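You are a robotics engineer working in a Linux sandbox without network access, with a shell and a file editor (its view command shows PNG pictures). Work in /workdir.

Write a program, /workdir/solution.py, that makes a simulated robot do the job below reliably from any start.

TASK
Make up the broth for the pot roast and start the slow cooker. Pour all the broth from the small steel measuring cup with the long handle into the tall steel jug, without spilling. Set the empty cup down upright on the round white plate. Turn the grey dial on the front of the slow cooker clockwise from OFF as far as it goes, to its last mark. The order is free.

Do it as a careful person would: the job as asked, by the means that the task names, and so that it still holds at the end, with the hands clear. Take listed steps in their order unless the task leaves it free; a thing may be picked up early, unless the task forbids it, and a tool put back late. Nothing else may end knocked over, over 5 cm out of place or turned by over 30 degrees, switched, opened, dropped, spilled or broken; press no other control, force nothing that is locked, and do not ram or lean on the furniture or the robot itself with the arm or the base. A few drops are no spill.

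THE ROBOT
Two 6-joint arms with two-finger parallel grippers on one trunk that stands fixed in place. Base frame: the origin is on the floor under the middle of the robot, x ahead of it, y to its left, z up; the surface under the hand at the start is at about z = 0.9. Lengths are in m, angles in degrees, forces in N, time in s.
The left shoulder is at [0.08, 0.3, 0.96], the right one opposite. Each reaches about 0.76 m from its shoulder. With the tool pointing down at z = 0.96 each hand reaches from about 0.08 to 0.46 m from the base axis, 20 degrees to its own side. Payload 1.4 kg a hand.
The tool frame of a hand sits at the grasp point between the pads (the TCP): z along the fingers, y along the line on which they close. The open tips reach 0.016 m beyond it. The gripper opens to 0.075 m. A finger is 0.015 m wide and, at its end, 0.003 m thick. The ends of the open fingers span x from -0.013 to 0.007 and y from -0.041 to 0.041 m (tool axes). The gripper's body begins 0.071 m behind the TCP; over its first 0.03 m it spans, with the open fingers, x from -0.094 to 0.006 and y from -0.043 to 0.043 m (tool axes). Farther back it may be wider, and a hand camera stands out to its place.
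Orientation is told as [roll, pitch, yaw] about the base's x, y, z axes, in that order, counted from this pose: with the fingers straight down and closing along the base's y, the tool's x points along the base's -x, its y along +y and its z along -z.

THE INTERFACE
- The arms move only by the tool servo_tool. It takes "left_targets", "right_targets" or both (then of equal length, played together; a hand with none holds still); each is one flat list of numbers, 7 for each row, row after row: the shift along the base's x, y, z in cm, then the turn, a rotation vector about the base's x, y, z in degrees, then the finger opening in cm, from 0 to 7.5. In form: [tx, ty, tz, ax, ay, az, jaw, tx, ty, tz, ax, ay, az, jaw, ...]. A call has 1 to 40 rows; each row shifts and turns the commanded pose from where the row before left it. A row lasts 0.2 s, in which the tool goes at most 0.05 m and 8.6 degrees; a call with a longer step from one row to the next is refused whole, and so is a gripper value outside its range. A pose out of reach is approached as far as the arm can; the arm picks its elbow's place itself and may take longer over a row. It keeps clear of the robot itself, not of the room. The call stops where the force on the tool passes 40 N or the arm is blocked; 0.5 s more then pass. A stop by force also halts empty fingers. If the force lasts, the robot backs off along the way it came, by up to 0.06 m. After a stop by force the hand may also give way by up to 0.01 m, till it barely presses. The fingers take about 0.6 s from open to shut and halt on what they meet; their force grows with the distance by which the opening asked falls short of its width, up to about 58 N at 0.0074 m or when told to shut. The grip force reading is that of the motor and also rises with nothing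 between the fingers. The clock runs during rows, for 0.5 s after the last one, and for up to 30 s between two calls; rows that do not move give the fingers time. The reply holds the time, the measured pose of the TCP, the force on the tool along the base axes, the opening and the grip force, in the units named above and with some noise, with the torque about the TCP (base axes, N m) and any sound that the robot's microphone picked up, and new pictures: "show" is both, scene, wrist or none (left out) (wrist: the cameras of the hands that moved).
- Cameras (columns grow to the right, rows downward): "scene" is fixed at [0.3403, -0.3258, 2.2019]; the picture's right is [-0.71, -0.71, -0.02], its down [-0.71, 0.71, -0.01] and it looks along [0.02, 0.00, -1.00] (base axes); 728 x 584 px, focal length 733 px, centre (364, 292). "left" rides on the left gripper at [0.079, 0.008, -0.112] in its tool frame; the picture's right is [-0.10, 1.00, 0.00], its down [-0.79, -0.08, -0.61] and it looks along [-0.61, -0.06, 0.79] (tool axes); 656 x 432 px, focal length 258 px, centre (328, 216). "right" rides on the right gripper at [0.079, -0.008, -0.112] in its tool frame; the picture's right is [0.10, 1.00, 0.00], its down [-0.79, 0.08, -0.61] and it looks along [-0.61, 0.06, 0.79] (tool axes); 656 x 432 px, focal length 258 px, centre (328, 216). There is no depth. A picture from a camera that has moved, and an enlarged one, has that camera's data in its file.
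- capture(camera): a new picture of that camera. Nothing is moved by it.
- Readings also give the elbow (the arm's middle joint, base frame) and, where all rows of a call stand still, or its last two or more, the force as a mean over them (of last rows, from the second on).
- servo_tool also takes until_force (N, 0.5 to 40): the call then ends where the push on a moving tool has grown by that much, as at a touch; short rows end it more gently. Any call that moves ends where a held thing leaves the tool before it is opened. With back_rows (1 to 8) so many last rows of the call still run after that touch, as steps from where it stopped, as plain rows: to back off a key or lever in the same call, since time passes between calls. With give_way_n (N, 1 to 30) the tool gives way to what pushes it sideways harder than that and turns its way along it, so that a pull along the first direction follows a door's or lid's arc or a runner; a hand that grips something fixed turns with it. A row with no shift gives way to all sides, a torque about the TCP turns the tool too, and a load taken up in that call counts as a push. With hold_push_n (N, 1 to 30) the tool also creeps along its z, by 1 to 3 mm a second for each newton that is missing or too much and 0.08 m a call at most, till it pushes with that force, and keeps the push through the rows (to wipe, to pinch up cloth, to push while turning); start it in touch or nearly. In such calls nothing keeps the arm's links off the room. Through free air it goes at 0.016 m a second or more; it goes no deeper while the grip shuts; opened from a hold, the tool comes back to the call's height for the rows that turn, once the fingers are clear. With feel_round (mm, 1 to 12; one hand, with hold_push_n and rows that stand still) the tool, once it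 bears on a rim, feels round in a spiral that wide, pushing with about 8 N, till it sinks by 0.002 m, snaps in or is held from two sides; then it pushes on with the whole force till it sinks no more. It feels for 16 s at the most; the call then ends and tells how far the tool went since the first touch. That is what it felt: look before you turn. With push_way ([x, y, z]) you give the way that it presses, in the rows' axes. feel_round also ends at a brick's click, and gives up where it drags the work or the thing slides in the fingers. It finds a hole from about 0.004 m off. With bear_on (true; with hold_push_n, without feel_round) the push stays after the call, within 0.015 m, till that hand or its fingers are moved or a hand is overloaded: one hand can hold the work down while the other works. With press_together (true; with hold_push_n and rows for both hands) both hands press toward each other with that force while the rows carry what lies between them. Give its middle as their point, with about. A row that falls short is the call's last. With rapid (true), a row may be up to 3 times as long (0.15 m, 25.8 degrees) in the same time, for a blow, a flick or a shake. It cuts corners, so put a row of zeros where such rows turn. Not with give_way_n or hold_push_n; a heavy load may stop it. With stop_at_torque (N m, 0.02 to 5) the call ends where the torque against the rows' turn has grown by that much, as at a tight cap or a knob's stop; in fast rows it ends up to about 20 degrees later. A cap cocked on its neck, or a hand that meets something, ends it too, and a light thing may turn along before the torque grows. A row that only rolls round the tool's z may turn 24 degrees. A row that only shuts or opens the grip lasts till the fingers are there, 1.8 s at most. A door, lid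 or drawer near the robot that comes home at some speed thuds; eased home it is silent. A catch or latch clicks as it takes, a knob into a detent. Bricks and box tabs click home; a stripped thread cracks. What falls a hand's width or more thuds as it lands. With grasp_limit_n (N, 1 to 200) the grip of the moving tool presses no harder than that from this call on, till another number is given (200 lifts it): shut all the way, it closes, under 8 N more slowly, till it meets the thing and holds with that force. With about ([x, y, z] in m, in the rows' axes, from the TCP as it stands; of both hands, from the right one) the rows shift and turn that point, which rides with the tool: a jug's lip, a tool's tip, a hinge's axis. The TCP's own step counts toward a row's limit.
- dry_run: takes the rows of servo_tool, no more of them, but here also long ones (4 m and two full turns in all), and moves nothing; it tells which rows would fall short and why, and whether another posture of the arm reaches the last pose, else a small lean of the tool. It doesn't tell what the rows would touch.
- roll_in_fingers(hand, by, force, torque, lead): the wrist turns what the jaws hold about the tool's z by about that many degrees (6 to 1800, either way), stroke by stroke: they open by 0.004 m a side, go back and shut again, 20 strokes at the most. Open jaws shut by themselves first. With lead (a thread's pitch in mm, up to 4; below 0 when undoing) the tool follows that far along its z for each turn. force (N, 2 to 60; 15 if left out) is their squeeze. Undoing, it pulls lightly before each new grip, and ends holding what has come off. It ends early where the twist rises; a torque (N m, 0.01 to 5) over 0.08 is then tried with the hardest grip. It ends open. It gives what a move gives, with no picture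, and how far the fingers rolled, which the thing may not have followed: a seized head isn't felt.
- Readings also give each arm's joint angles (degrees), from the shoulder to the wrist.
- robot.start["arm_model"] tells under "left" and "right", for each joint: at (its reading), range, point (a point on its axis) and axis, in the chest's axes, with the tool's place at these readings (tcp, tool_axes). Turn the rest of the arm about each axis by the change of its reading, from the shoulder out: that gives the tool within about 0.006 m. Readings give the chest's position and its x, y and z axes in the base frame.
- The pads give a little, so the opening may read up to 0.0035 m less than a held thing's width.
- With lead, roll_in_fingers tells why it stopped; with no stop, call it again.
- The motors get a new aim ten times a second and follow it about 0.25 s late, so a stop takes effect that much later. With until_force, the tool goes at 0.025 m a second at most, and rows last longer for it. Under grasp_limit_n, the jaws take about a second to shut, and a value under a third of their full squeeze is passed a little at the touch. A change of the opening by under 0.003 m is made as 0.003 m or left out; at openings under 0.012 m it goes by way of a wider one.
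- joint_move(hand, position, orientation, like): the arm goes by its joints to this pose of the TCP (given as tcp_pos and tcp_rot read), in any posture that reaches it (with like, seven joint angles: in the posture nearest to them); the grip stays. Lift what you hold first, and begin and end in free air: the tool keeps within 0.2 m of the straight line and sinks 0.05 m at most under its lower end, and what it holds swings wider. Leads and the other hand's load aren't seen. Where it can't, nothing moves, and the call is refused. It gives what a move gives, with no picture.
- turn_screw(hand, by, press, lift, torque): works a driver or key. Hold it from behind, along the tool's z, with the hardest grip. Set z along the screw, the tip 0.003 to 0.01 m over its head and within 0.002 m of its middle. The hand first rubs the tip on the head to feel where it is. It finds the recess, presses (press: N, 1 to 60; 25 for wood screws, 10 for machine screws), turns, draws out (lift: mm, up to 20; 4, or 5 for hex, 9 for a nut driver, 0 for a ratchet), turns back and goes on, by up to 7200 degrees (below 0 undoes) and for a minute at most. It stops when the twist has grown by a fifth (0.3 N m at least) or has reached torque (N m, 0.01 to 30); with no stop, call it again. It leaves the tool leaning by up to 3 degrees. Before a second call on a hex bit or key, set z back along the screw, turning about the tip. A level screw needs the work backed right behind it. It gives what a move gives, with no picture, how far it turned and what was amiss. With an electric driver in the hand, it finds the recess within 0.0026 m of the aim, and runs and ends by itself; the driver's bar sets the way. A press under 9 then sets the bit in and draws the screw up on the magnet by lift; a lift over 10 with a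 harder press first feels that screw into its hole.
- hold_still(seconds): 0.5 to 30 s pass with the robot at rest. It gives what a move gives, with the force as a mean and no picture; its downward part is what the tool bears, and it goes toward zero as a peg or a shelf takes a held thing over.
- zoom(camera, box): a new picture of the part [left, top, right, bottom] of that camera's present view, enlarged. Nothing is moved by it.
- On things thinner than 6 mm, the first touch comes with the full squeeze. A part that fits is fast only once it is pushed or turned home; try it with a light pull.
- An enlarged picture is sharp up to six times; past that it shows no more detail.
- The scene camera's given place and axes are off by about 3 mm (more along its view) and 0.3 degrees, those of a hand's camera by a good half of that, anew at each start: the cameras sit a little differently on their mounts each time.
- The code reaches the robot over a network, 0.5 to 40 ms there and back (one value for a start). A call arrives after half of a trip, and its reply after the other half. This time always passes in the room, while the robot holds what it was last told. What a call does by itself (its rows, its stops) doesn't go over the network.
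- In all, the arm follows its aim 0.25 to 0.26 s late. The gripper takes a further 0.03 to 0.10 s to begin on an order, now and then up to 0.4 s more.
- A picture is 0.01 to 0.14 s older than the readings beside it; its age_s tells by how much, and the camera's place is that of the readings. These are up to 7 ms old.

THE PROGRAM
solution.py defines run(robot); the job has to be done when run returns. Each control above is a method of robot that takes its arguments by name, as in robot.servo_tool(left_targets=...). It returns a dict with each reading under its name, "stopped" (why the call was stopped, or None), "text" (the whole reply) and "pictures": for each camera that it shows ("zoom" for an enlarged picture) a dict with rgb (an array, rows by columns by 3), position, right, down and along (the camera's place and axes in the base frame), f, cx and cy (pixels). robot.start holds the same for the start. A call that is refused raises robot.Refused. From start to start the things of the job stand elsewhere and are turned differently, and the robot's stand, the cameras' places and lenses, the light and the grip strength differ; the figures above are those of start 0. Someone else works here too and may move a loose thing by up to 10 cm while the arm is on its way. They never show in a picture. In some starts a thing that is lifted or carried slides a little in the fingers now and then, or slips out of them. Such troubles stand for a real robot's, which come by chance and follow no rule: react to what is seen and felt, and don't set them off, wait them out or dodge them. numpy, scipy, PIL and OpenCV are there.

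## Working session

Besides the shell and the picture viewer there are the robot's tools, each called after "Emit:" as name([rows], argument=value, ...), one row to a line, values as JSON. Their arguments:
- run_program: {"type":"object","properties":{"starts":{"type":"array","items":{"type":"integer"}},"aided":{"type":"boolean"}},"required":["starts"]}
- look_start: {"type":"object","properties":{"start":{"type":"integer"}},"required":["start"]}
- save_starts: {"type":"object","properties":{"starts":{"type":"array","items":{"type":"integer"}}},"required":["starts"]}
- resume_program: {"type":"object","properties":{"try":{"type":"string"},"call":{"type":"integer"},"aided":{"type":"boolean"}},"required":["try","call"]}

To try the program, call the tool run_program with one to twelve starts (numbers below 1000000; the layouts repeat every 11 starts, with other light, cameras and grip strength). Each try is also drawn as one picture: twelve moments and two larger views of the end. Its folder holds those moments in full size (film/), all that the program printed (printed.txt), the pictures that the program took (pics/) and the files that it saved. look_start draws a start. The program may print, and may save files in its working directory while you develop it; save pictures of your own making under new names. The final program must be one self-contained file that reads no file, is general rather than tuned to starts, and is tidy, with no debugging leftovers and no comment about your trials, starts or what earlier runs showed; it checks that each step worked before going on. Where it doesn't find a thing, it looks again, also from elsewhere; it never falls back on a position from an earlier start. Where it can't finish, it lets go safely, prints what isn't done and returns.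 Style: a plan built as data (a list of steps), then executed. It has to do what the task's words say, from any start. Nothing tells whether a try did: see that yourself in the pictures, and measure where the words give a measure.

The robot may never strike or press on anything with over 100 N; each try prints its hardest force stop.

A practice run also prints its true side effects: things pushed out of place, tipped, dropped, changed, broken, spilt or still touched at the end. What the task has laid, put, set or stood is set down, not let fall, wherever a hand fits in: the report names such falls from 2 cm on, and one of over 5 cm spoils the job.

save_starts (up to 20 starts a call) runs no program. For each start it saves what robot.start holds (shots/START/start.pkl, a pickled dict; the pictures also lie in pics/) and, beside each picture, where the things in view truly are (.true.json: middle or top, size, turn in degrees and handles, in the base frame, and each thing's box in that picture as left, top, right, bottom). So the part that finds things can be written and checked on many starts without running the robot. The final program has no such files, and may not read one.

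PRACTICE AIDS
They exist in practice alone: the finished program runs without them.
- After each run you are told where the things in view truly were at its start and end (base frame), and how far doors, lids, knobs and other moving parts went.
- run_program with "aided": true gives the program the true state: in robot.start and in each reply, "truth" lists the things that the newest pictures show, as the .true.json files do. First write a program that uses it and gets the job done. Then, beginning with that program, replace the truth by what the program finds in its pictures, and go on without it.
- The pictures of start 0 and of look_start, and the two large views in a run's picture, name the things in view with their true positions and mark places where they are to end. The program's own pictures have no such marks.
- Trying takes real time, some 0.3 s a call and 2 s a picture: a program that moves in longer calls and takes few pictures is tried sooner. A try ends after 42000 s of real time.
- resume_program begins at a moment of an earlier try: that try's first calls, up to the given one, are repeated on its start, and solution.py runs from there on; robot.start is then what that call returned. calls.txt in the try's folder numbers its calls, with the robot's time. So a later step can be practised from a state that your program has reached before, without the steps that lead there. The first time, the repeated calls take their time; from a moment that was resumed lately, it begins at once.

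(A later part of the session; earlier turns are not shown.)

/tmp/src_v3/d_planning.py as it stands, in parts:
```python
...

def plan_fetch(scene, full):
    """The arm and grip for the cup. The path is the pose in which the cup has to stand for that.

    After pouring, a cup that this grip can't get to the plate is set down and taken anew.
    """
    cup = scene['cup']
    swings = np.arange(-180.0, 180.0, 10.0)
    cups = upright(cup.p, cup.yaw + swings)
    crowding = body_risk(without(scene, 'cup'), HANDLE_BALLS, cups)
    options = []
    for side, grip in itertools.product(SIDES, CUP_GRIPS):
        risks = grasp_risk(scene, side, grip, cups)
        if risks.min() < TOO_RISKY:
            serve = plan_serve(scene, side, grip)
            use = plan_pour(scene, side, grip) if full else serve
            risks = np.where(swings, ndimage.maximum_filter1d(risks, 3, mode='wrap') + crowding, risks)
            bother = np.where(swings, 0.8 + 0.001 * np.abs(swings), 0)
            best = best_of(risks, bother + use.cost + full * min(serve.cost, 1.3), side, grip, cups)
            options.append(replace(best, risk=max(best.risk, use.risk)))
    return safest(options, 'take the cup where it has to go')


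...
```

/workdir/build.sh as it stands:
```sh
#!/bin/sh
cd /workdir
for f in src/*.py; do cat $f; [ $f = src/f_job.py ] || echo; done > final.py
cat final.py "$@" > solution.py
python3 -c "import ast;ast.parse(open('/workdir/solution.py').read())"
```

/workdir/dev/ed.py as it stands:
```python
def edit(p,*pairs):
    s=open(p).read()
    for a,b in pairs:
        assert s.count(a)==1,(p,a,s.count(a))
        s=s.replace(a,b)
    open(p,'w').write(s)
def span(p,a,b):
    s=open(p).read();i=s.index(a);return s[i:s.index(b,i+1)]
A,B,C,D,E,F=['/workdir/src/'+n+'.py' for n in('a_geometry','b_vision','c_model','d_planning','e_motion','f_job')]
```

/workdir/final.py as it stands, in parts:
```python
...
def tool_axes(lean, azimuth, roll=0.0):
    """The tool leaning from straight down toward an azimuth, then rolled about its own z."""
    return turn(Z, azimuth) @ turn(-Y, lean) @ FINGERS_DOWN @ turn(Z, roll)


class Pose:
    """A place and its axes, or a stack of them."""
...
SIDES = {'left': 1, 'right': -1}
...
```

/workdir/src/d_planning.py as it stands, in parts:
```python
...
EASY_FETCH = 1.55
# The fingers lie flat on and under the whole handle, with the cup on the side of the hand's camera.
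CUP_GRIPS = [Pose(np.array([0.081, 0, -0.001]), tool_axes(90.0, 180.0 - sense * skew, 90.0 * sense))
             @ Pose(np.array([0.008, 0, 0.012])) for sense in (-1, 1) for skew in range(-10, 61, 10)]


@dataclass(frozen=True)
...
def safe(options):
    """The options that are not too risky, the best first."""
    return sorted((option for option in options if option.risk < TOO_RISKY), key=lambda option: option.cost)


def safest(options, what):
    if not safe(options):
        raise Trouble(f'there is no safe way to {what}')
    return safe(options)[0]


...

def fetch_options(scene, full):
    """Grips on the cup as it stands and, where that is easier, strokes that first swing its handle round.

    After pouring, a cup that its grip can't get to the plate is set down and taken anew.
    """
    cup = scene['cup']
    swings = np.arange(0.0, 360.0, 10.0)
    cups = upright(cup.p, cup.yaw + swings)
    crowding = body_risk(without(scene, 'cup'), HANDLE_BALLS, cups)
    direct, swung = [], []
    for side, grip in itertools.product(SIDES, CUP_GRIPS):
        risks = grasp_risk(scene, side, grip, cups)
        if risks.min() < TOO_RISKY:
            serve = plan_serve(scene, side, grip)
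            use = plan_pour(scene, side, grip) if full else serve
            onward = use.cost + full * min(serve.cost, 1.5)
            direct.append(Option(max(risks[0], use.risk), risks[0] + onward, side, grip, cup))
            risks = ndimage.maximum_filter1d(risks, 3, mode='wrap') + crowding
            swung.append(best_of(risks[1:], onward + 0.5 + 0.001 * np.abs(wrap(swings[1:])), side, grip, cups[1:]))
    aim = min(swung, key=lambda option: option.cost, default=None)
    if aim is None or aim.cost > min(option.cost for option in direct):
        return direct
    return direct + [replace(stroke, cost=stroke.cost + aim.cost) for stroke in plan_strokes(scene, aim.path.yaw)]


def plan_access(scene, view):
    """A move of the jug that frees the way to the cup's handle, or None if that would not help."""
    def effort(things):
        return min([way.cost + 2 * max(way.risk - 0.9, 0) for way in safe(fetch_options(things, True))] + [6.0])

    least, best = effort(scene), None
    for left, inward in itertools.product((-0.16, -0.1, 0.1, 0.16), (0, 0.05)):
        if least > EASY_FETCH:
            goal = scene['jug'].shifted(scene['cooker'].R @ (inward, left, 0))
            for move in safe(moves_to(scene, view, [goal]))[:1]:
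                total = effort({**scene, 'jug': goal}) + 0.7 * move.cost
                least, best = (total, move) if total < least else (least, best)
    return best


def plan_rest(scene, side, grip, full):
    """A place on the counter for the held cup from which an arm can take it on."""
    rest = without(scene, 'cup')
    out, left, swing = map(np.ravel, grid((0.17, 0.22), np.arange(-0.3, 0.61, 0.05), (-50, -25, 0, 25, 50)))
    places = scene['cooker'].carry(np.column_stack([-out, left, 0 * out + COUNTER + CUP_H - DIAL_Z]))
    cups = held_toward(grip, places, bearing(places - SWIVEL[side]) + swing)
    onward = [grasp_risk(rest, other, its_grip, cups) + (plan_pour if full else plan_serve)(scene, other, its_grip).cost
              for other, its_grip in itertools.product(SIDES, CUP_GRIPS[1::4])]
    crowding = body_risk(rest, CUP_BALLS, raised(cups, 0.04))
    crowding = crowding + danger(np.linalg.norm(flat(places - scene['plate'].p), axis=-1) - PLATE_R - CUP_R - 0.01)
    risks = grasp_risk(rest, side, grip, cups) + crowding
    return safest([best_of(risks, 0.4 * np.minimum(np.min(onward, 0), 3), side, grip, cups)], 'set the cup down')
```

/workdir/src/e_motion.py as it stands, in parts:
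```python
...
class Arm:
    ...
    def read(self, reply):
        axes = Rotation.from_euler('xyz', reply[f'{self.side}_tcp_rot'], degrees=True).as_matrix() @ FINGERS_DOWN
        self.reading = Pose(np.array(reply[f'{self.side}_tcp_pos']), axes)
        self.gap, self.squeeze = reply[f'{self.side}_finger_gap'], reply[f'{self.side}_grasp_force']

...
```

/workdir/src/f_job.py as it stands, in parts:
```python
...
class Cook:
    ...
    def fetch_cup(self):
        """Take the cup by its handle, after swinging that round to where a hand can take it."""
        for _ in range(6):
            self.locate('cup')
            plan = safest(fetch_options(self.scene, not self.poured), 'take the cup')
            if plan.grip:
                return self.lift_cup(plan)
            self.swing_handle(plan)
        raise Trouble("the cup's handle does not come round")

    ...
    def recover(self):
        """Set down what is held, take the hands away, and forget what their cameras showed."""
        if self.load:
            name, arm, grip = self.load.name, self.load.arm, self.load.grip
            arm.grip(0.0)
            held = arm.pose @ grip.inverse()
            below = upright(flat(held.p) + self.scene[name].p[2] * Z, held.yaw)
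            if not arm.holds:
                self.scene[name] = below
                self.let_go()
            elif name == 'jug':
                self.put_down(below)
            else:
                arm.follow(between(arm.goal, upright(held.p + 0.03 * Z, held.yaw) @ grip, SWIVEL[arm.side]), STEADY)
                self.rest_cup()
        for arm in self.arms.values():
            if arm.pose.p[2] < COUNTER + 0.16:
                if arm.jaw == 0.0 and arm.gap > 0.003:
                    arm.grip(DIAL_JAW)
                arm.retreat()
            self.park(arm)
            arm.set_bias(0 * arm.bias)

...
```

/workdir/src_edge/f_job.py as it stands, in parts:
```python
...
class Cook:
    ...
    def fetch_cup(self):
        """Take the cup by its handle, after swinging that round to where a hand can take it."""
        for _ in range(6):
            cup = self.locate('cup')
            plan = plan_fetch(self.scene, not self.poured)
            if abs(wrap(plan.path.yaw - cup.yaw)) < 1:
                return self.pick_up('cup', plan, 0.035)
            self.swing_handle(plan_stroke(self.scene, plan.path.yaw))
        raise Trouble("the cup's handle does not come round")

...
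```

```bash
cd /workdir; export OMP_NUM_THREADS=1 OPENBLAS_NUM_THREADS=1; (python3 dev/pert.py m 0 88 2 > /tmp/m0.txt 2>&1 & python3 dev/pert.py m 1 88 2 > /tmp/m1.txt 2>&1; wait); tail -qn1 /tmp/m0.txt /tmp/m1.txt; cat /tmp/m0.txt /tmp/m1.txt | grep -B1 '!!' | cut -c1-250
```

```text
OK 43 of 44
OK 44 of 44
L10 cup[0.03 0.09] 10 jug>[-0.2   0.24]r r0.31 | jug>[-0.18  0.  ]r r0.31 serve r0.74 dial r0.50 T94 cpu53  
     !! Trying to pour the broth into the jug: there is no safe way to take the cup. 
     !! Not done: pour the broth into the jug. 
     !! Not done: set the empty cup on the plate. 
     !! Not done: see that the cup still stands on the plate.
```

```bash
cd /workdir; python3 - <<'EOF'
exec(open('/workdir/dev/ed.py').read())
edit(D, ("""# The fingers lie flat on and under the whole handle, with the cup on the side of the hand's camera.
CUP_GRIPS = [Pose(np.array([0.081, 0, -0.001]), tool_axes(90.0, 180.0 - sense * skew, 90.0 * sense))
             @ Pose(np.array([0.008, 0, 0.012])) for sense in (-1, 1) for skew in range(-10, 61, 10)]

""", """

def handle_grips(out, skews):
    \"\"\"The fingers lie flat on and under the handle, with the cup on the side of the hand's camera.\"\"\"
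    return [Pose(np.array([out, 0, -0.001]), tool_axes(90.0, 180.0 - sense * skew, 90.0 * sense))
            @ Pose(np.array([0.008, 0, 0.012])) for sense in (-1, 1) for skew in skews]


LONG_GRIPS, END_GRIPS = handle_grips(0.081, range(-10, 61, 10)), handle_grips(0.108, range(-10, 121, 10))

"""),
("def fetch_options(scene, full):", "def fetch_options(scene, full, grips):"),
("itertools.product(SIDES, CUP_GRIPS):", "itertools.product(SIDES, grips):"),
("""def plan_access(scene, view):""", '''def plan_fetch(scene, full):
    """The fingers clamp the handle along its length. They take only its end where that can't be done."""
    ways = safe(fetch_options(scene, full, LONG_GRIPS)) or fetch_options(scene, full, END_GRIPS)
    return safest(ways, 'take the cup')


def plan_access(scene, view):'''),
("""        return min([way.cost + 2 * max(way.risk - 0.9, 0) for way in safe(fetch_options(things, True))] + [6.0])
""", """        ways = safe(fetch_options(things, True, LONG_GRIPS))
        return min([way.cost + 2 * max(way.risk - 0.9, 0) for way in ways] + [6.0])
"""),
("CUP_GRIPS[1::4]", "LONG_GRIPS[1::4]"))
edit(F, ("safest(fetch_options(self.scene, not self.poured), 'take the cup')", "plan_fetch(self.scene, not self.poured)"))
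EOF
grep -n CUP_GRIPS src/*.py; sed -n 1,22p src/d_planning.py; export OMP_NUM_THREADS=1; (python3 dev/pert.py m 10 11 > /tmp/m0.txt 2>&1; python3 dev/pert.py n 0 44 2 >> /tmp/m0.txt 2>&1 & python3 dev/pert.py n 1 44 2 > /tmp/m1.txt 2>&1; wait); head -2 /tmp/m0.txt; tail -qn1 /tmp/m0.txt /tmp/m1.txt; cat /tmp/m0.txt /tmp/m1.txt | grep -B1 '!!' | cut -c1-250; cat /tmp/m0.txt /tmp/m1.txt | grep -E '^L(0|3|7|10) ' | sed 's/| pour.*serve/serve/' | sort | cut -c1-170
```

```text
# ---------------------------------------------------------------------------- choosing how to do things
# The planners try many ways at once and keep the one with the least risk.

CUP_JAW, JUG_JAW, DIAL_JAW = 0.036, 0.045, 0.036
HOVER, HANDLE_DEPTH, JUG_RELIEF = 0.06, 0.087, 0.018
DIAL_OVERTURN, DIAL_SQUEEZE, FULL_TILT = 12.0, 35, 112.0
EASY_FETCH = 1.55


def handle_grips(out, skews):
    """The fingers lie flat on and under the handle, with the cup on the side of the hand's camera."""
    return [Pose(np.array([out, 0, -0.001]), tool_axes(90.0, 180.0 - sense * skew, 90.0 * sense))
            @ Pose(np.array([0.008, 0, 0.012])) for sense in (-1, 1) for skew in skews]


LONG_GRIPS, END_GRIPS = handle_grips(0.081, range(-10, 61, 10)), handle_grips(0.108, range(-10, 121, 10))


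@dataclass(frozen=True)
class Option:
    """A way to do something: with which arm, the tool's pose on the thing, and the thing's poses."""
L10 cup[0.03 0.09] 10 cup:r r1.50 c2.17 phi100 | pour:r r0.00 | jug>[-0.2   0.24]r r0.31 | jug>[-0.18  0.  ]r r0.31 serve r0.53 dial r0.50 T158 cpu18 
OK 1 of 1
OK 22 of 22
OK 22 of 22
L0  0 jug>[-0.12 -0.15]r r0.28 | cup:r r0.51 c1.26 phi60 serve r0.75 dial r0.36 T166 cpu14 {'let_go:q4'}
L0  11 jug>[-0.13 -0.15]r r0.30 | cup:r r0.47 c1.22 phi60 serve r0.75 dial r0.36 T162 cpu11 {'let_go:q4'}
L0  22 jug>[-0.13 -0.16]r r0.34 | cup:r r0.51 c1.25 phi60 serve r0.75 dial r0.36 T160 cpu12 
L0  33 jug>[-0.14 -0.15]r r0.23 | cup:r r0.50 c1.25 phi60 serve r0.75 dial r0.36 T164 cpu17 {'let_go:q4'}
L10  10 jug>[-0.18 -0.16]r r0.20 | cup:r r0.56 c1.30 phi50 serve r0.74 dial r0.56 T187 cpu10 
L10  21 jug>[-0.18 -0.15]r r0.21 | cup:r r0.87 c1.61 phi60 serve r0.75 dial r0.48 T179 cpu10 
L10  32 jug>[-0.19 -0.1 ]r r0.20 | cup:r r0.68 c1.42 phi60 serve r0.74 dial r0.68 T180 cpu12 
L10  43 jug>[-0.19 -0.15]r r0.20 | cup:r r0.70 c1.44 phi50 serve r0.74 dial r0.53 T179 cpu10 
L10 cup[0.03 0.09] 10 cup:r r1.50 c2.17 phi100 serve r0.53 dial r0.50 T158 cpu18 
L3  14 jug>[-0.22 -0.07]r r0.19 | cup:r r0.43 c1.31 phi40 serve r0.73 dial r0.86 T184 cpu13 
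L3  25 jug>[-0.22 -0.05]r r0.19 | cup:r r0.43 c1.38 phi40 serve r0.81 dial r0.82 T183 cpu14 
L3  3 jug>[-0.22 -0.06]r r0.19 | cup:r r0.44 c1.36 phi40 serve r0.78 dial r0.68 T183 cpu14 
L3  36 jug>[-0.21 -0.06]r r0.19 | cup:r r0.43 c1.30 phi40 serve r0.73 dial r0.65 T190 cpu14 
L7  18 swing:l r0.14 -4>-94 | cup:r r0.43 c1.11 phi20 serve r0.67 dial r0.77 T184 cpu23 
L7  29 swing:l r0.14 -3>-53 | cup:r r0.43 c1.20 phi60 serve r0.75 dial r0.55 T182 cpu28 
L7  40 swing:l r0.14 -2>-102 | cup:r r0.43 c1.10 phi20 serve r0.67 dial r0.81 T185 cpu28 
L7  7 swing:l r0.14 -4>-94 | cup:r r0.43 c1.10 phi20 serve r0.67 dial r0.69 T184 cpu26 
```

```bash
cd /workdir; ./build.sh; awk 'length>120' solution.py
```

```text
(no output)
```

Emit:
run_program(starts=[161,162,163,164,165,166,167,168,169,170,171], aided=false)

```text
start 161: the program ran to its end; ended at 254 s after 145 calls; force stops 0; side effects: none; picture: runs/039_start161/film.png
truly, at the start (base frame, m): measuring cup middle [0.605, 0.074, 0.926], turned -3.0 degrees; steel jug middle [0.659, -0.257, 0.964], turned 39.0 degrees; side plate middle [0.594, 0.272, 0.91], turned -170.0 degrees; heat dial middle [0.786, -0.205, 0.972], turned to -60.0 degrees (shut -60.0, open 60.0); top drawer unit drawer middle [0.712, 0.362, 0.779], slid to 0.0 (shut 0.0, open 0.475); right pantry cupboard door middle [0.514, -0.399, 0.511], turned to 0.0 degrees (shut 0.0, open 108.0); second drawer unit drawer middle [0.712, 0.362, 0.635], slid to 0.0 (shut 0.0, open 0.475); red potato middle [0.813, 0.339, 0.939], turned -45.0 degrees; left pantry cupboard door middle [0.514, -0.101, 0.511], turned to 0.0 degrees (shut 0.0, open 108.0)
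truly, at the end (base frame, m): measuring cup middle [0.579, 0.232, 0.932], turned -107.0 degrees; steel jug middle [0.659, -0.262, 0.964], turned 45.0 degrees; side plate middle [0.594, 0.272, 0.91], turned -170.0 degrees; heat dial middle [0.786, -0.205, 0.972], turned to 60.0 degrees (shut -60.0, open 60.0)
truly, parts that move: heat dial turns from -60 (shut) to 60 (open) degrees: -60 at the start, -60 to 60 on the way, 60 at the end; top drawer unit drawer slides from 0 (shut) to 475 (open) mm: 0 at the start, 0 to 0 on the way, 0 at the end; right pantry cupboard door turns from 0 (shut) to 108 (open) degrees: 0 at the start, 0 to 0 on the way, 0 at the end; second drawer unit drawer slides from 0 (shut) to 475 (open) mm: 0 at the start, 0 to 0 on the way, 0 at the end; left pantry cupboard door turns from 0 (shut) to 108 (open) degrees: 0 at the start, 0 to 0 on the way, 0 at the end; dial turns from 0 (shut) to 355 (open) degrees: 0 at the start, 0 to 0 on the way, 0 at the end; clear key slides from 0 (shut) to 2 (open) mm: -0 at the start, -0 to -0 on the way, -0 at the end; timer key slides from 0 (shut) to 2 (open) mm: -0 at the start, -0 to -0 on the way, -0 at the end

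start 162: the program ran to its end; ended at 201 s after 127 calls; force stops 0; side effects: none; picture: runs/039_start162/film.png
truly, at the start (base frame, m): measuring cup middle [0.657, 0.046, 0.926], turned 107.0 degrees; steel jug middle [0.601, -0.156, 0.964], turned 125.0 degrees; side plate middle [0.562, 0.352, 0.91], turned 170.0 degrees; heat dial middle [0.786, -0.205, 0.972], turned to -60.0 degrees (shut -60.0, open 60.0); top drawer unit drawer middle [0.712, 0.362, 0.779], slid to 0.0 (shut 0.0, open 0.475); right pantry cupboard door middle [0.514, -0.399, 0.511], turned to 0.0 degrees (shut 0.0, open 108.0); second drawer unit drawer middle [0.712, 0.362, 0.635], slid to 0.0 (shut 0.0, open 0.475); left pantry cupboard door middle [0.514, -0.101, 0.511], turned to 0.0 degrees (shut 0.0, open 108.0)
truly, at the end (base frame, m): measuring cup middle [0.539, 0.391, 0.932], turned 125.0 degrees; steel jug middle [0.602, -0.156, 0.964], turned 127.0 degrees; side plate middle [0.562, 0.352, 0.91], turned 171.0 degrees; heat dial middle [0.786, -0.205, 0.972], turned to 60.0 degrees (shut -60.0, open 60.0)
truly, parts that move: heat dial turns from -60 (shut) to 60 (open) degrees: -60 at the start, -60 to 60 on the way, 60 at the end; top drawer unit drawer slides from 0 (shut) to 475 (open) mm: 0 at the start, 0 to 0 on the way, 0 at the end; right pantry cupboard door turns from 0 (shut) to 108 (open) degrees: 0 at the start, 0 to 0 on the way, 0 at the end; second drawer unit drawer slides from 0 (shut) to 475 (open) mm: 0 at the start, 0 to 0 on the way, 0 at the end; left pantry cupboard door turns from 0 (shut) to 108 (open) degrees: 0 at the start, 0 to 0 on the way, 0 at the end; dial turns from 0 (shut) to 355 (open) degrees: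 0 at the start, 0 to 0 on the way, 0 at the end; timer key slides from 0 (shut) to 2 (open) mm: -0 at the start, -0 to -0 on the way, -0 at the end; clear key slides from 0 (shut) to 2 (open) mm: -0 at the start, -0 to -0 on the way, -0 at the end

start 163: the program ran to its end; ended at 200 s after 126 calls; force stops 0; side effects: none; picture: runs/039_start163/film.png
truly, at the start (base frame, m): measuring cup middle [0.574, -0.009, 0.926], turned -151.0 degrees; steel jug middle [0.649, -0.313, 0.964], turned 167.0 degrees; side plate middle [0.553, 0.18, 0.91], turned -90.0 degrees; heat dial middle [0.786, -0.305, 0.972], turned to -60.0 degrees (shut -60.0, open 60.0); top drawer unit drawer middle [0.712, 0.262, 0.779], slid to 0.0 (shut 0.0, open 0.475); red potato middle [0.746, 0.285, 0.939], turned -45.0 degrees; red potato middle [0.761, 0.382, 0.939], turned -61.0 degrees; left pantry cupboard door middle [0.514, -0.201, 0.511], turned to 0.0 degrees (shut 0.0, open 108.0); second drawer unit drawer middle [0.712, 0.262, 0.635], slid to 0.0 (shut 0.0, open 0.475); garlic bulb middle [0.743, 0.535, 0.948], turned -90.0 degrees; wooden board middle [0.808, 0.415, 0.911], turned -87.0 degrees; red potato middle [0.821, 0.29, 0.941], turned 16.0 degrees; red potato middle [0.824, 0.371, 0.936], turned -72.0 degrees; right pantry cupboard door middle [0.514, -0.499, 0.511], turned to 0.0 degrees (shut 0.0, open 108.0); bay leaf middle [0.758, 0.035, 0.905], turned -86.0 degrees
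truly, at the end (base frame, m): measuring cup middle [0.536, 0.143, 0.932], turned -114.0 degrees; steel jug middle [0.652, -0.322, 0.964], turned 171.0 degrees; side plate middle [0.553, 0.18, 0.91], turned -90.0 degrees; heat dial middle [0.786, -0.305, 0.972], turned to 60.0 degrees (shut -60.0, open 60.0)
truly, parts that move: heat dial turns from -60 (shut) to 60 (open) degrees: -60 at the start, -60 to 60 on the way, 60 at the end; top drawer unit drawer slides from 0 (shut) to 475 (open) mm: 0 at the start, 0 to 0 on the way, 0 at the end; left pantry cupboard door turns from 0 (shut) to 108 (open) degrees: 0 at the start, 0 to 0 on the way, 0 at the end; second drawer unit drawer slides from 0 (shut) to 475 (open) mm: 0 at the start, 0 to 0 on the way, 0 at the end; right pantry cupboard door turns from 0 (shut) to 108 (open) degrees: 0 at the start, 0 to 0 on the way, 0 at the end; dial turns from 0 (shut) to 355 (open) degrees: 0 at the start, 0 to 0 on the way, 0 at the end; timer key slides from 0 (shut) to 2 (open) mm: -0 at the start, -0 to -0 on the way, -0 at the end; clear key slides from 0 (shut) to 2 (open) mm: -0 at the start, -0 to -0 on the way, -0 at the end

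start 164: the program ran to its end; ended at 245 s after 146 calls; force stops 0; side effects: none; picture: runs/039_start164/film.png
truly, at the start (base frame, m): measuring cup middle [0.691, -0.033, 0.926], turned -85.0 degrees; steel jug middle [0.603, -0.23, 0.964], turned -74.0 degrees; side plate middle [0.585, 0.201, 0.91], turned -88.0 degrees; heat dial middle [0.786, -0.255, 0.972], turned to -60.0 degrees (shut -60.0, open 60.0); top drawer unit drawer middle [0.712, 0.312, 0.779], slid to 0.0 (shut 0.0, open 0.475); second drawer unit drawer middle [0.712, 0.312, 0.635], slid to 0.0 (shut 0.0, open 0.475); red potato middle [0.813, 0.301, 0.939], turned -45.0 degrees; left pantry cupboard door middle [0.514, -0.151, 0.511], turned to 0.0 degrees (shut 0.0, open 108.0); right pantry cupboard door middle [0.514, -0.449, 0.511], turned to 0.0 degrees (shut 0.0, open 108.0)
truly, at the end (base frame, m): measuring cup middle [0.597, 0.162, 0.932], turned -75.0 degrees; steel jug middle [0.603, -0.231, 0.964], turned -75.0 degrees; side plate middle [0.585, 0.201, 0.91], turned -88.0 degrees; heat dial middle [0.786, -0.255, 0.972], turned to 60.0 degrees (shut -60.0, open 60.0)
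truly, parts that move: heat dial turns from -60 (shut) to 60 (open) degrees: -60 at the start, -60 to 60 on the way, 60 at the end; top drawer unit drawer slides from 0 (shut) to 475 (open) mm: 0 at the start, 0 to 0 on the way, 0 at the end; second drawer unit drawer slides from 0 (shut) to 475 (open) mm: 0 at the start, 0 to 0 on the way, 0 at the end; left pantry cupboard door turns from 0 (shut) to 108 (open) degrees: 0 at the start, 0 to 0 on the way, 0 at the end; right pantry cupboard door turns from 0 (shut) to 108 (open) degrees: 0 at the start, 0 to 0 on the way, 0 at the end; timer key slides from 0 (shut) to 2 (open) mm: -0 at the start, -0 to -0 on the way, -0 at the end; clear key slides from 0 (shut) to 2 (open) mm: -0 at the start, -0 to -0 on the way, -0 at the end; dial turns from 0 (shut) to 355 (open) degrees: 0 at the start, 0 to 0 on the way, 0 at the end

start 165: the program ran to its end; ended at 222 s after 144 calls; force stops 0; side effects: none; picture: runs/039_start165/film.png
truly, at the start (base frame, m): measuring cup middle [0.458, -0.442, 0.926], turned -95.0 degrees; steel jug middle [0.316, -0.654, 0.964], turned 159.0 degrees; side plate middle [0.6, -0.249, 0.91], turned 45.0 degrees; heat dial middle [0.375, -0.736, 0.972], turned to -60.0 degrees (shut -60.0, open 60.0); timer key middle [0.337, -0.788, 0.963], slid to -0.0 (shut 0.0, open 0.002); onion piece middle [0.405, -0.824, 1.066], turned -51.0 degrees; onion piece middle [0.461, -0.775, 1.065], turned 153.0 degrees; onion piece middle [0.373, -0.864, 1.065], turned -163.0 degrees; onion piece middle [0.407, -0.857, 1.066], turned -173.0 degrees; onion piece middle [0.502, -0.764, 1.065], turned -54.0 degrees; onion piece middle [0.494, -0.774, 1.065], turned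 -46.0 degrees; onion piece middle [0.517, -0.766, 1.066], turned -66.0 degrees; onion piece middle [0.387, -0.897, 1.065], turned -159.0 degrees; onion piece middle [0.363, -0.914, 1.065], turned -101.0 degrees; onion piece middle [0.338, -0.925, 1.066], turned -112.0 degrees; onion piece middle [0.509, -0.796, 1.067], turned -88.0 degrees
truly, at the end (base frame, m): measuring cup middle [0.581, -0.282, 0.932], turned -115.0 degrees; steel jug middle [0.318, -0.661, 0.964], turned 164.0 degrees; side plate middle [0.599, -0.248, 0.91], turned 46.0 degrees; heat dial middle [0.375, -0.736, 0.972], turned to 60.0 degrees (shut -60.0, open 60.0); clear key middle [0.309, -0.815, 0.963], slid to -0.0 (shut 0.0, open 0.002)
truly, parts that move: heat dial turns from -60 (shut) to 60 (open) degrees: -60 at the start, -60 to 60 on the way, 60 at the end; timer key slides from 0 (shut) to 2 (open) mm: -0 at the start, -0 to -0 on the way, -0 at the end; clear key slides from 0 (shut) to 2 (open) mm: -0 at the start, -0 to -0 on the way, -0 at the end; dial turns from 0 (shut) to 355 (open) degrees: 0 at the start, 0 to 0 on the way, 0 at the end; top drawer unit drawer slides from 0 (shut) to 475 (open) mm: 0 at the start, 0 to 0 on the way, 0 at the end; second drawer unit drawer slides from 0 (shut) to 475 (open) mm: 0 at the start, 0 to 0 on the way, 0 at the end

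start 166: the program ran to its end; ended at 179 s after 118 calls; force stops 0; side effects: none; picture: runs/039_start166/film.png
truly, at the start (base frame, m): measuring cup middle [0.45, -0.119, 0.926], turned 163.0 degrees; steel jug middle [0.466, -0.283, 0.964], turned 83.0 degrees; side plate middle [0.542, 0.141, 0.91], turned 78.0 degrees; heat dial middle [0.686, -0.405, 0.972], turned to -60.0 degrees (shut -60.0, open 60.0); top drawer unit drawer middle [0.612, 0.162, 0.779], slid to 0.0 (shut 0.0, open 0.475); left pantry cupboard door middle [0.414, -0.301, 0.511], turned to 0.0 degrees (shut 0.0, open 108.0); second drawer unit drawer middle [0.612, 0.162, 0.635], slid to 0.0 (shut 0.0, open 0.475); timer key middle [0.695, -0.469, 0.963], slid to -0.0 (shut 0.0, open 0.002); clear key middle [0.695, -0.508, 0.963], slid to -0.0 (shut 0.0, open 0.002)
truly, at the end (base frame, m): measuring cup middle [0.503, 0.129, 0.932], turned -158.0 degrees; steel jug middle [0.465, -0.29, 0.964], turned 79.0 degrees; side plate middle [0.542, 0.141, 0.91], turned 78.0 degrees; heat dial middle [0.686, -0.405, 0.972], turned to 60.0 degrees (shut -60.0, open 60.0)
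truly, parts that move: heat dial turns from -60 (shut) to 60 (open) degrees: -60 at the start, -60 to 60 on the way, 60 at the end; top drawer unit drawer slides from 0 (shut) to 475 (open) mm: 0 at the start, 0 to 0 on the way, 0 at the end; left pantry cupboard door turns from 0 (shut) to 108 (open) degrees: 0 at the start, 0 to 0 on the way, 0 at the end; second drawer unit drawer slides from 0 (shut) to 475 (open) mm: 0 at the start, 0 to 0 on the way, 0 at the end; timer key slides from 0 (shut) to 2 (open) mm: -0 at the start, -0 to -0 on the way, -0 at the end; clear key slides from 0 (shut) to 2 (open) mm: -0 at the start, -0 to -0 on the way, -0 at the end; dial turns from 0 (shut) to 355 (open) degrees: 0 at the start, 0 to 0 on the way, 0 at the end

start 167: the program ran to its end; ended at 195 s after 124 calls; force stops 0; side effects: none; picture: runs/039_start167/film.png
truly, at the start (base frame, m): measuring cup middle [0.471, 0.08, 0.926], turned 174.0 degrees; steel jug middle [0.54, -0.195, 0.964], turned 56.0 degrees; side plate middle [0.46, 0.28, 0.91], turned -90.0 degrees; heat dial middle [0.686, -0.205, 0.972], turned to -60.0 degrees (shut -60.0, open 60.0); top drawer unit drawer middle [0.612, 0.362, 0.779], slid to 0.0 (shut 0.0, open 0.475); bay leaf middle [0.665, 0.135, 0.905], turned -86.0 degrees; red potato middle [0.653, 0.385, 0.939], turned -45.0 degrees; herb dish middle [0.68, 0.135, 0.909], turned -90.0 degrees; clear key middle [0.695, -0.308, 0.963], slid to -0.0 (shut 0.0, open 0.002); right pantry cupboard door middle [0.414, -0.399, 0.511], turned to 0.0 degrees (shut 0.0, open 108.0); timer key middle [0.695, -0.269, 0.963], slid to -0.0 (shut 0.0, open 0.002); bay leaf middle [0.694, 0.135, 0.905],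 turned -95.0 degrees; second drawer unit drawer middle [0.612, 0.362, 0.635], slid to 0.0 (shut 0.0, open 0.475); kitchen timer middle [0.73, 0.26, 0.917], turned -78.0 degrees; dial middle [0.73, 0.26, 0.948], turned to 0.0 degrees (shut 0.0, open 355.0); left pantry cupboard door middle [0.414, -0.101, 0.511], turned to 0.0 degrees (shut 0.0, open 108.0)
truly, at the end (base frame, m): measuring cup middle [0.426, 0.256, 0.932], turned -139.0 degrees; steel jug middle [0.539, -0.205, 0.964], turned 59.0 degrees; side plate middle [0.46, 0.28, 0.91], turned -90.0 degrees; heat dial middle [0.686, -0.205, 0.972], turned to 60.0 degrees (shut -60.0, open 60.0)
truly, parts that move: heat dial turns from -60 (shut) to 60 (open) degrees: -60 at the start, -60 to 60 on the way, 60 at the end; top drawer unit drawer slides from 0 (shut) to 475 (open) mm: 0 at the start, 0 to 0 on the way, 0 at the end; clear key slides from 0 (shut) to 2 (open) mm: -0 at the start, -0 to -0 on the way, -0 at the end; right pantry cupboard door turns from 0 (shut) to 108 (open) degrees: 0 at the start, 0 to 0 on the way, 0 at the end; timer key slides from 0 (shut) to 2 (open) mm: -0 at the start, -0 to -0 on the way, -0 at the end; second drawer unit drawer slides from 0 (shut) to 475 (open) mm: 0 at the start, 0 to 0 on the way, 0 at the end; dial turns from 0 (shut) to 355 (open) degrees: 0 at the start, 0 to 0 on the way, 0 at the end; left pantry cupboard door turns from 0 (shut) to 108 (open) degrees: 0 at the start, 0 to 0 on the way, 0 at the end

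start 168: the program ran to its end; ended at 245 s after 144 calls; force stops 0; side effects: none; picture: runs/039_start168/film.png
truly, at the start (base frame, m): measuring cup middle [0.649, 0.07, 0.926], turned -92.0 degrees; steel jug middle [0.584, -0.146, 0.964], turned -113.0 degrees; side plate middle [0.587, 0.34, 0.91], turned -178.0 degrees; heat dial middle [0.786, -0.205, 0.972], turned to -60.0 degrees (shut -60.0, open 60.0); top drawer unit drawer middle [0.712, 0.362, 0.779], slid to 0.0 (shut 0.0, open 0.475); right pantry cupboard door middle [0.514, -0.399, 0.511], turned to 0.0 degrees (shut 0.0, open 108.0); second drawer unit drawer middle [0.712, 0.362, 0.635], slid to 0.0 (shut 0.0, open 0.475); red potato middle [0.813, 0.347, 0.939], turned -45.0 degrees; left pantry cupboard door middle [0.514, -0.101, 0.511], turned to 0.0 degrees (shut 0.0, open 108.0)
truly, at the end (base frame, m): measuring cup middle [0.554, 0.297, 0.932], turned -117.0 degrees; steel jug middle [0.588, -0.156, 0.964], turned -117.0 degrees; side plate middle [0.587, 0.34, 0.91], turned -178.0 degrees; heat dial middle [0.786, -0.205, 0.972], turned to 60.0 degrees (shut -60.0, open 60.0)
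truly, parts that move: heat dial turns from -60 (shut) to 60 (open) degrees: -60 at the start, -60 to 60 on the way, 60 at the end; top drawer unit drawer slides from 0 (shut) to 475 (open) mm: 0 at the start, 0 to 0 on the way, 0 at the end; right pantry cupboard door turns from 0 (shut) to 108 (open) degrees: 0 at the start, 0 to 0 on the way, 0 at the end; second drawer unit drawer slides from 0 (shut) to 475 (open) mm: 0 at the start, 0 to 0 on the way, 0 at the end; left pantry cupboard door turns from 0 (shut) to 108 (open) degrees: 0 at the start, 0 to 0 on the way, 0 at the end; timer key slides from 0 (shut) to 2 (open) mm: -0 at the start, -0 to -0 on the way, -0 at the end; clear key slides from 0 (shut) to 2 (open) mm: -0 at the start, -0 to -0 on the way, -0 at the end; dial turns from 0 (shut) to 355 (open) degrees: 0 at the start, 0 to 0 on the way, 0 at the end

start 169: the program ran to its end; ended at 289 s after 174 calls; force stops 0; side effects: none; picture: runs/039_start169/film.png
truly, at the start (base frame, m): measuring cup middle [0.649, 0.073, 0.926], turned 86.0 degrees; steel jug middle [0.675, -0.16, 0.964], turned 89.0 degrees; side plate middle [0.61, 0.282, 0.91], turned 85.0 degrees; heat dial middle [0.786, -0.255, 0.972], turned to -60.0 degrees (shut -60.0, open 60.0); top drawer unit drawer middle [0.712, 0.312, 0.779], slid to 0.0 (shut 0.0, open 0.475); second drawer unit drawer middle [0.712, 0.312, 0.635], slid to 0.0 (shut 0.0, open 0.475); red potato middle [0.813, 0.294, 0.939], turned -45.0 degrees; left pantry cupboard door middle [0.514, -0.151, 0.511], turned to 0.0 degrees (shut 0.0, open 108.0); right pantry cupboard door middle [0.514, -0.449, 0.511], turned to 0.0 degrees (shut 0.0, open 108.0); red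 potato middle [0.828, 0.391, 0.939], turned -61.0 degrees
truly, at the end (base frame, m): measuring cup middle [0.575, 0.261, 0.932], turned -144.0 degrees; steel jug middle [0.655, -0.152, 0.964], turned 78.0 degrees; side plate middle [0.61, 0.282, 0.91], turned 85.0 degrees; heat dial middle [0.786, -0.255, 0.972], turned to 60.0 degrees (shut -60.0, open 60.0)
truly, parts that move: heat dial turns from -60 (shut) to 60 (open) degrees: -60 at the start, -60 to 60 on the way, 60 at the end; top drawer unit drawer slides from 0 (shut) to 475 (open) mm: 0 at the start, 0 to 0 on the way, 0 at the end; second drawer unit drawer slides from 0 (shut) to 475 (open) mm: 0 at the start, 0 to 0 on the way, 0 at the end; left pantry cupboard door turns from 0 (shut) to 108 (open) degrees: 0 at the start, 0 to 0 on the way, 0 at the end; right pantry cupboard door turns from 0 (shut) to 108 (open) degrees: 0 at the start, 0 to 0 on the way, 0 at the end; dial turns from 0 (shut) to 355 (open) degrees: 0 at the start, 0 to 0 on the way, 0 at the end; timer key slides from 0 (shut) to 2 (open) mm: -0 at the start, -0 to -0 on the way, -0 at the end; clear key slides from 0 (shut) to 2 (open) mm: -0 at the start, -0 to -0 on the way, -0 at the end

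start 170: the program ran to its end; ended at 279 s after 161 calls; force stops 0; side effects: none; picture: runs/039_start170/film.png
truly, at the start (base frame, m): measuring cup middle [0.603, -0.009, 0.926], turned 5.0 degrees; steel jug middle [0.631, -0.182, 0.964], turned -44.0 degrees; side plate middle [0.598, 0.278, 0.91], turned 30.0 degrees; heat dial middle [0.786, -0.255, 0.972], turned to -60.0 degrees (shut -60.0, open 60.0); top drawer unit drawer middle [0.712, 0.312, 0.779], slid to 0.0 (shut 0.0, open 0.475); second drawer unit drawer middle [0.712, 0.312, 0.635], slid to 0.0 (shut 0.0, open 0.475); red potato middle [0.813, 0.287, 0.939], turned -45.0 degrees; right pantry cupboard door middle [0.514, -0.449, 0.511], turned to 0.0 degrees (shut 0.0, open 108.0); left pantry cupboard door middle [0.514, -0.151, 0.511], turned to 0.0 degrees (shut 0.0, open 108.0); red potato middle [0.828, 0.384, 0.939], turned -61.0 degrees
truly, at the end (base frame, m): measuring cup middle [0.559, 0.258, 0.932], turned -154.0 degrees; steel jug middle [0.623, -0.183, 0.964], turned -36.0 degrees; side plate middle [0.598, 0.278, 0.91], turned 30.0 degrees; heat dial middle [0.786, -0.255, 0.972], turned to 60.0 degrees (shut -60.0, open 60.0)
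truly, parts that move: heat dial turns from -60 (shut) to 60 (open) degrees: -60 at the start, -60 to 60 on the way, 60 at the end; top drawer unit drawer slides from 0 (shut) to 475 (open) mm: 0 at the start, 0 to 0 on the way, 0 at the end; second drawer unit drawer slides from 0 (shut) to 475 (open) mm: 0 at the start, 0 to 0 on the way, 0 at the end; right pantry cupboard door turns from 0 (shut) to 108 (open) degrees: 0 at the start, 0 to 0 on the way, 0 at the end; left pantry cupboard door turns from 0 (shut) to 108 (open) degrees: 0 at the start, 0 to 0 on the way, 0 at the end; dial turns from 0 (shut) to 355 (open) degrees: 0 at the start, 0 to 0 on the way, 0 at the end; timer key slides from 0 (shut) to 2 (open) mm: -0 at the start, -0 to -0 on the way, -0 at the end; clear key slides from 0 (shut) to 2 (open) mm: -0 at the start, -0 to -0 on the way, -0 at the end

start 171: the program ran to its end; ended at 193 s after 118 calls; force stops 0; side effects: none; picture: runs/039_start171/film.png
truly, at the start (base frame, m): measuring cup middle [0.517, 0.063, 0.926], turned 175.0 degrees; steel jug middle [0.48, -0.133, 0.964], turned 52.0 degrees; side plate middle [0.461, 0.28, 0.91], turned -90.0 degrees; heat dial middle [0.686, -0.205, 0.972], turned to -60.0 degrees (shut -60.0, open 60.0); top drawer unit drawer middle [0.612, 0.362, 0.779], slid to 0.0 (shut 0.0, open 0.475); red potato middle [0.654, 0.385, 0.939], turned -45.0 degrees; clear key middle [0.695, -0.308, 0.963], slid to -0.0 (shut 0.0, open 0.002); bay leaf middle [0.666, 0.135, 0.905], turned -86.0 degrees; timer key middle [0.695, -0.269, 0.963], slid to -0.0 (shut 0.0, open 0.002); right pantry cupboard door middle [0.414, -0.399, 0.511], turned to 0.0 degrees (shut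 0.0, open 108.0); second drawer unit drawer middle [0.612, 0.362, 0.635], slid to 0.0 (shut 0.0, open 0.475); herb dish middle [0.681, 0.135, 0.909], turned -90.0 degrees; red potato middle [0.669, 0.482, 0.939], turned -61.0 degrees; bay leaf middle [0.695, 0.135, 0.905], turned -95.0 degrees; kitchen timer middle [0.731, 0.26, 0.917], turned -78.0 degrees; dial middle [0.731, 0.26, 0.948], turned to 0.0 degrees (shut 0.0, open 355.0)
truly, at the end (base frame, m): measuring cup middle [0.427, 0.258, 0.932], turned -145.0 degrees; steel jug middle [0.48, -0.129, 0.964], turned 54.0 degrees; side plate middle [0.461, 0.28, 0.91], turned -90.0 degrees; heat dial middle [0.686, -0.205, 0.972], turned to 60.0 degrees (shut -60.0, open 60.0)
truly, parts that move: heat dial turns from -60 (shut) to 60 (open) degrees: -60 at the start, -60 to 60 on the way, 60 at the end; top drawer unit drawer slides from 0 (shut) to 475 (open) mm: 0 at the start, 0 to 0 on the way, 0 at the end; clear key slides from 0 (shut) to 2 (open) mm: -0 at the start, -0 to -0 on the way, -0 at the end; timer key slides from 0 (shut) to 2 (open) mm: -0 at the start, -0 to -0 on the way, -0 at the end; right pantry cupboard door turns from 0 (shut) to 108 (open) degrees: 0 at the start, 0 to 0 on the way, 0 at the end; second drawer unit drawer slides from 0 (shut) to 475 (open) mm: 0 at the start, 0 to 0 on the way, 0 at the end; dial turns from 0 (shut) to 355 (open) degrees: 0 at the start, 0 to 0 on the way, 0 at the end; left pantry cupboard door turns from 0 (shut) to 108 (open) degrees: 0 at the start, 0 to 0 on the way, 0 at the end
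```

```bash
cd /workdir; cat runs/039_start*/printed.txt | head; python3 - <<'EOF'
import glob,cv2,numpy as np
tiles=[]
for d in sorted(glob.glob('runs/039_start*')):
    f=sorted(glob.glob(d+'/pics/*_zoom.png'))[-1]
    im=cv2.imread(f);h,w=im.shape[:2];s=min(h,w)*3//8
    im=cv2.resize(im[h//2-s:h//2+s,w//2-s:w//2+s],(320,320),interpolation=cv2.INTER_AREA)
    cv2.putText(im,d[-3:],(5,20),0,.7,(0,255,255),2);tiles.append(im)
while len(tiles)%4: tiles.append(0*tiles[0])
cv2.imwrite('m.png',np.vstack([np.hstack(tiles[i:i+4]) for i in range(0,len(tiles),4)]))
EOF
```

```text
(no output)
```

View /workdir/m.png

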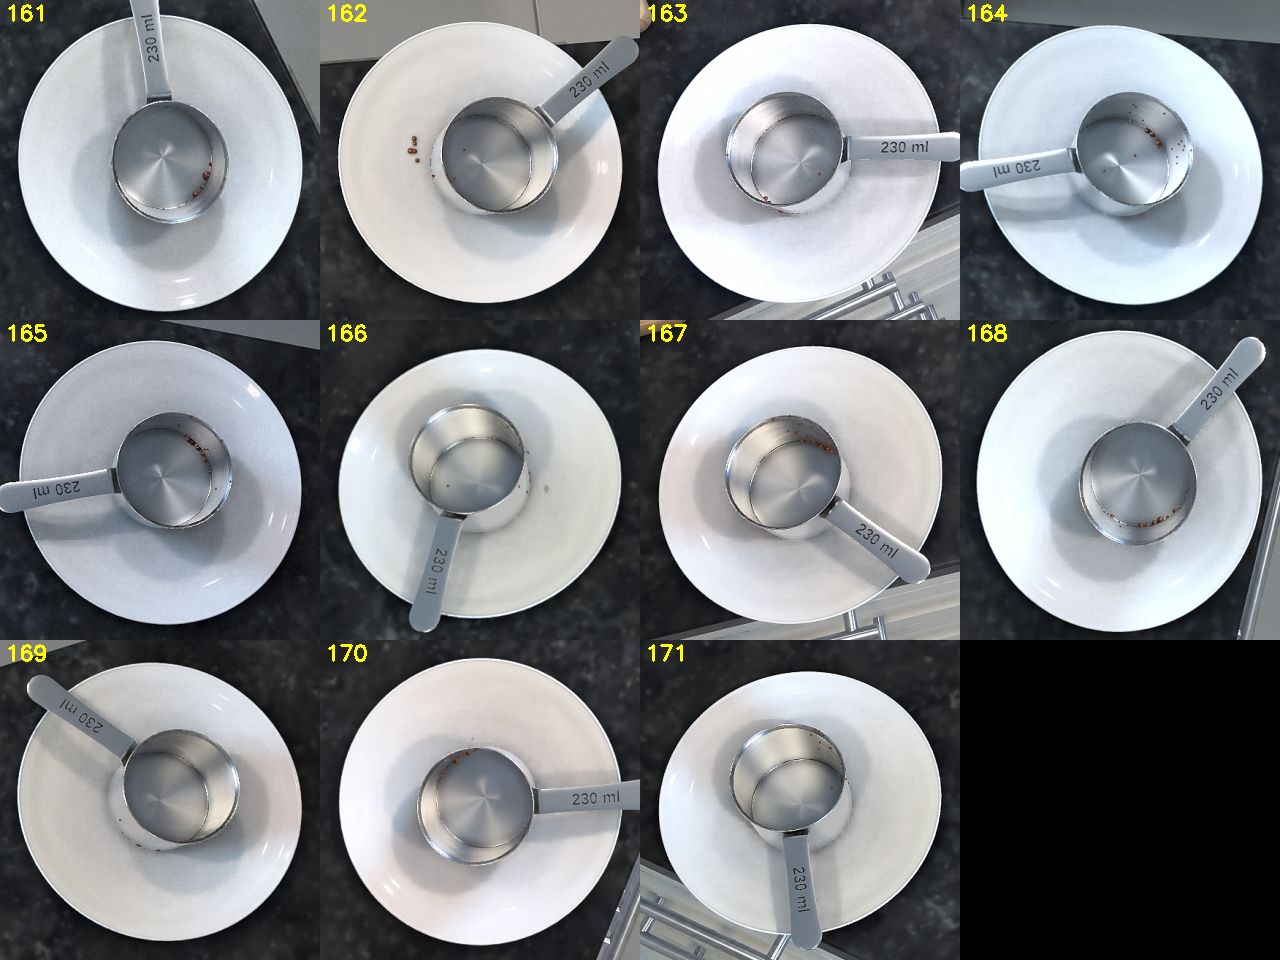

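View /workdir/runs/039_start169/film.png

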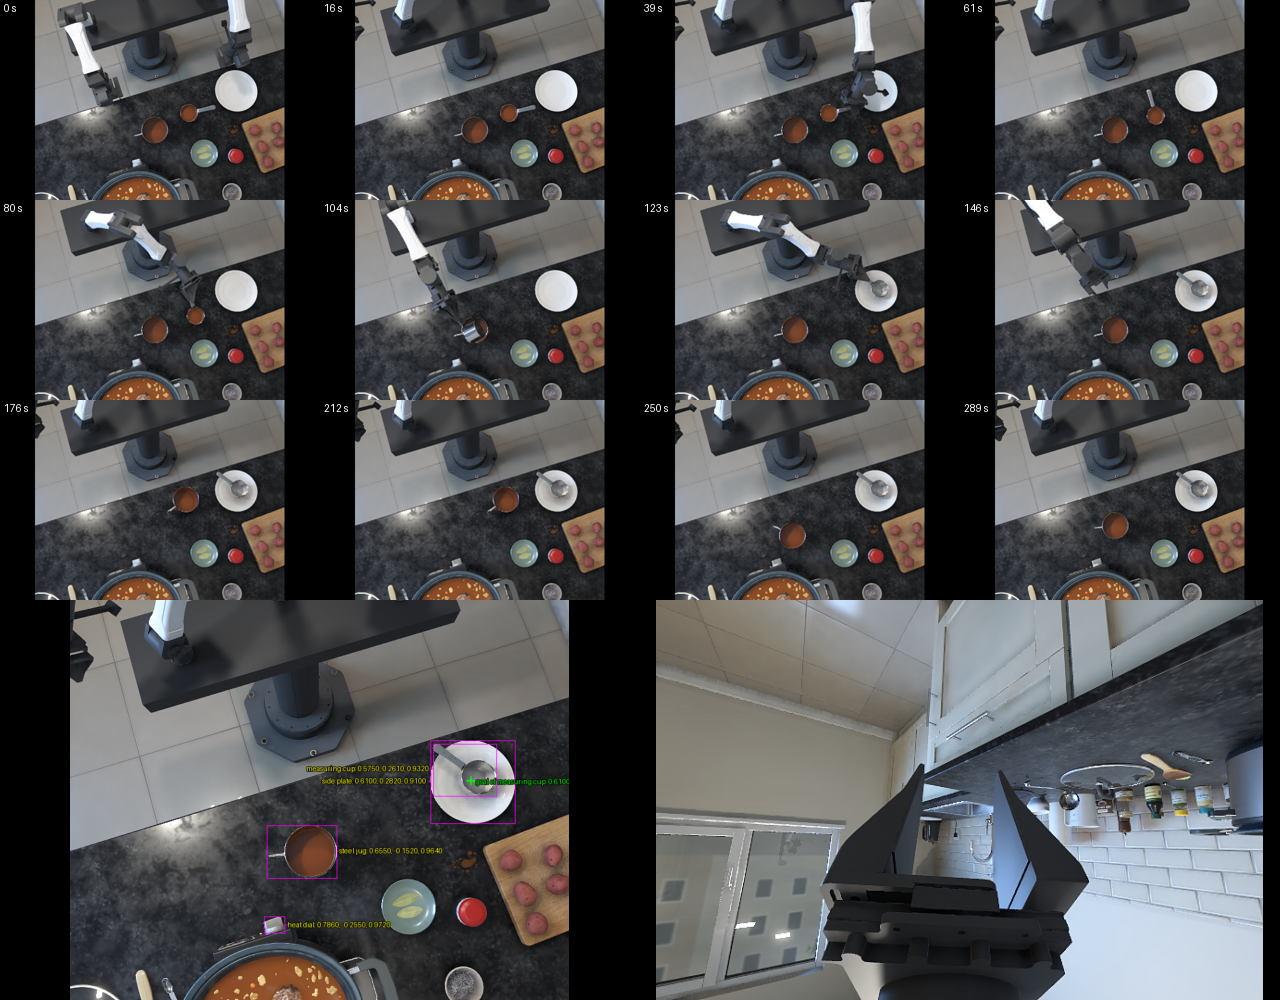

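```bash
cd /workdir; python3 - <<'EOF'
exec(open('/workdir/dev/ed.py').read())
edit(F, ("""            if not arm.holds:
                self.scene[name] = below
""", """            if not arm.holds:
                if name == 'jug' or not self.poured:
                    print(f'The {name} got away with broth in it, so some may be spilt.')
                self.scene[name] = below
"""))
EOF
./build.sh; awk 'length>120' solution.py; sed -n '/def recover/,/the steps/p' solution.py; python3 dev/fake.py 6 | cut -c1-200; md5sum solution.py; cp solution.py dev/final_long_grip.py
```

```text
    def recover(self):
        """Set down what is held, take the hands away, and forget what their cameras showed."""
        if self.load:
            name, arm, grip = self.load.name, self.load.arm, self.load.grip
            arm.grip(0.0)
            held = arm.pose @ grip.inverse()
            below = upright(flat(held.p) + self.scene[name].p[2] * Z, held.yaw)
            if not arm.holds:
                if name == 'jug' or not self.poured:
                    print(f'The {name} got away with broth in it, so some may be spilt.')
                self.scene[name] = below
                self.let_go()
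            elif name == 'jug':
                self.put_down(below)
            else:
                arm.follow(between(arm.goal, upright(held.p + 0.03 * Z, held.yaw) @ grip, SWIVEL[arm.side]), STEADY)
                self.rest_cup()
        for arm in self.arms.values():
            if arm.pose.p[2] < COUNTER + 0.16:
                if arm.jaw == 0.0 and arm.gap > 0.003:
                    arm.grip(DIAL_JAW)
                arm.retreat()
            self.park(arm)
            arm.set_bias(0 * arm.bias)

    # ------------------------------------------------------------------------ the steps
6 cup:r r0.43 c1.11 phi20 | pour:r r0.00 | jug>[-0.17  0.27]l r0.31 | jug>[-0.2   0.09]r r0.24 serve r0.67 dial r0.36 T153 cpu5 
d843c091a7e66c62ea106625c23c5936  solution.py
```

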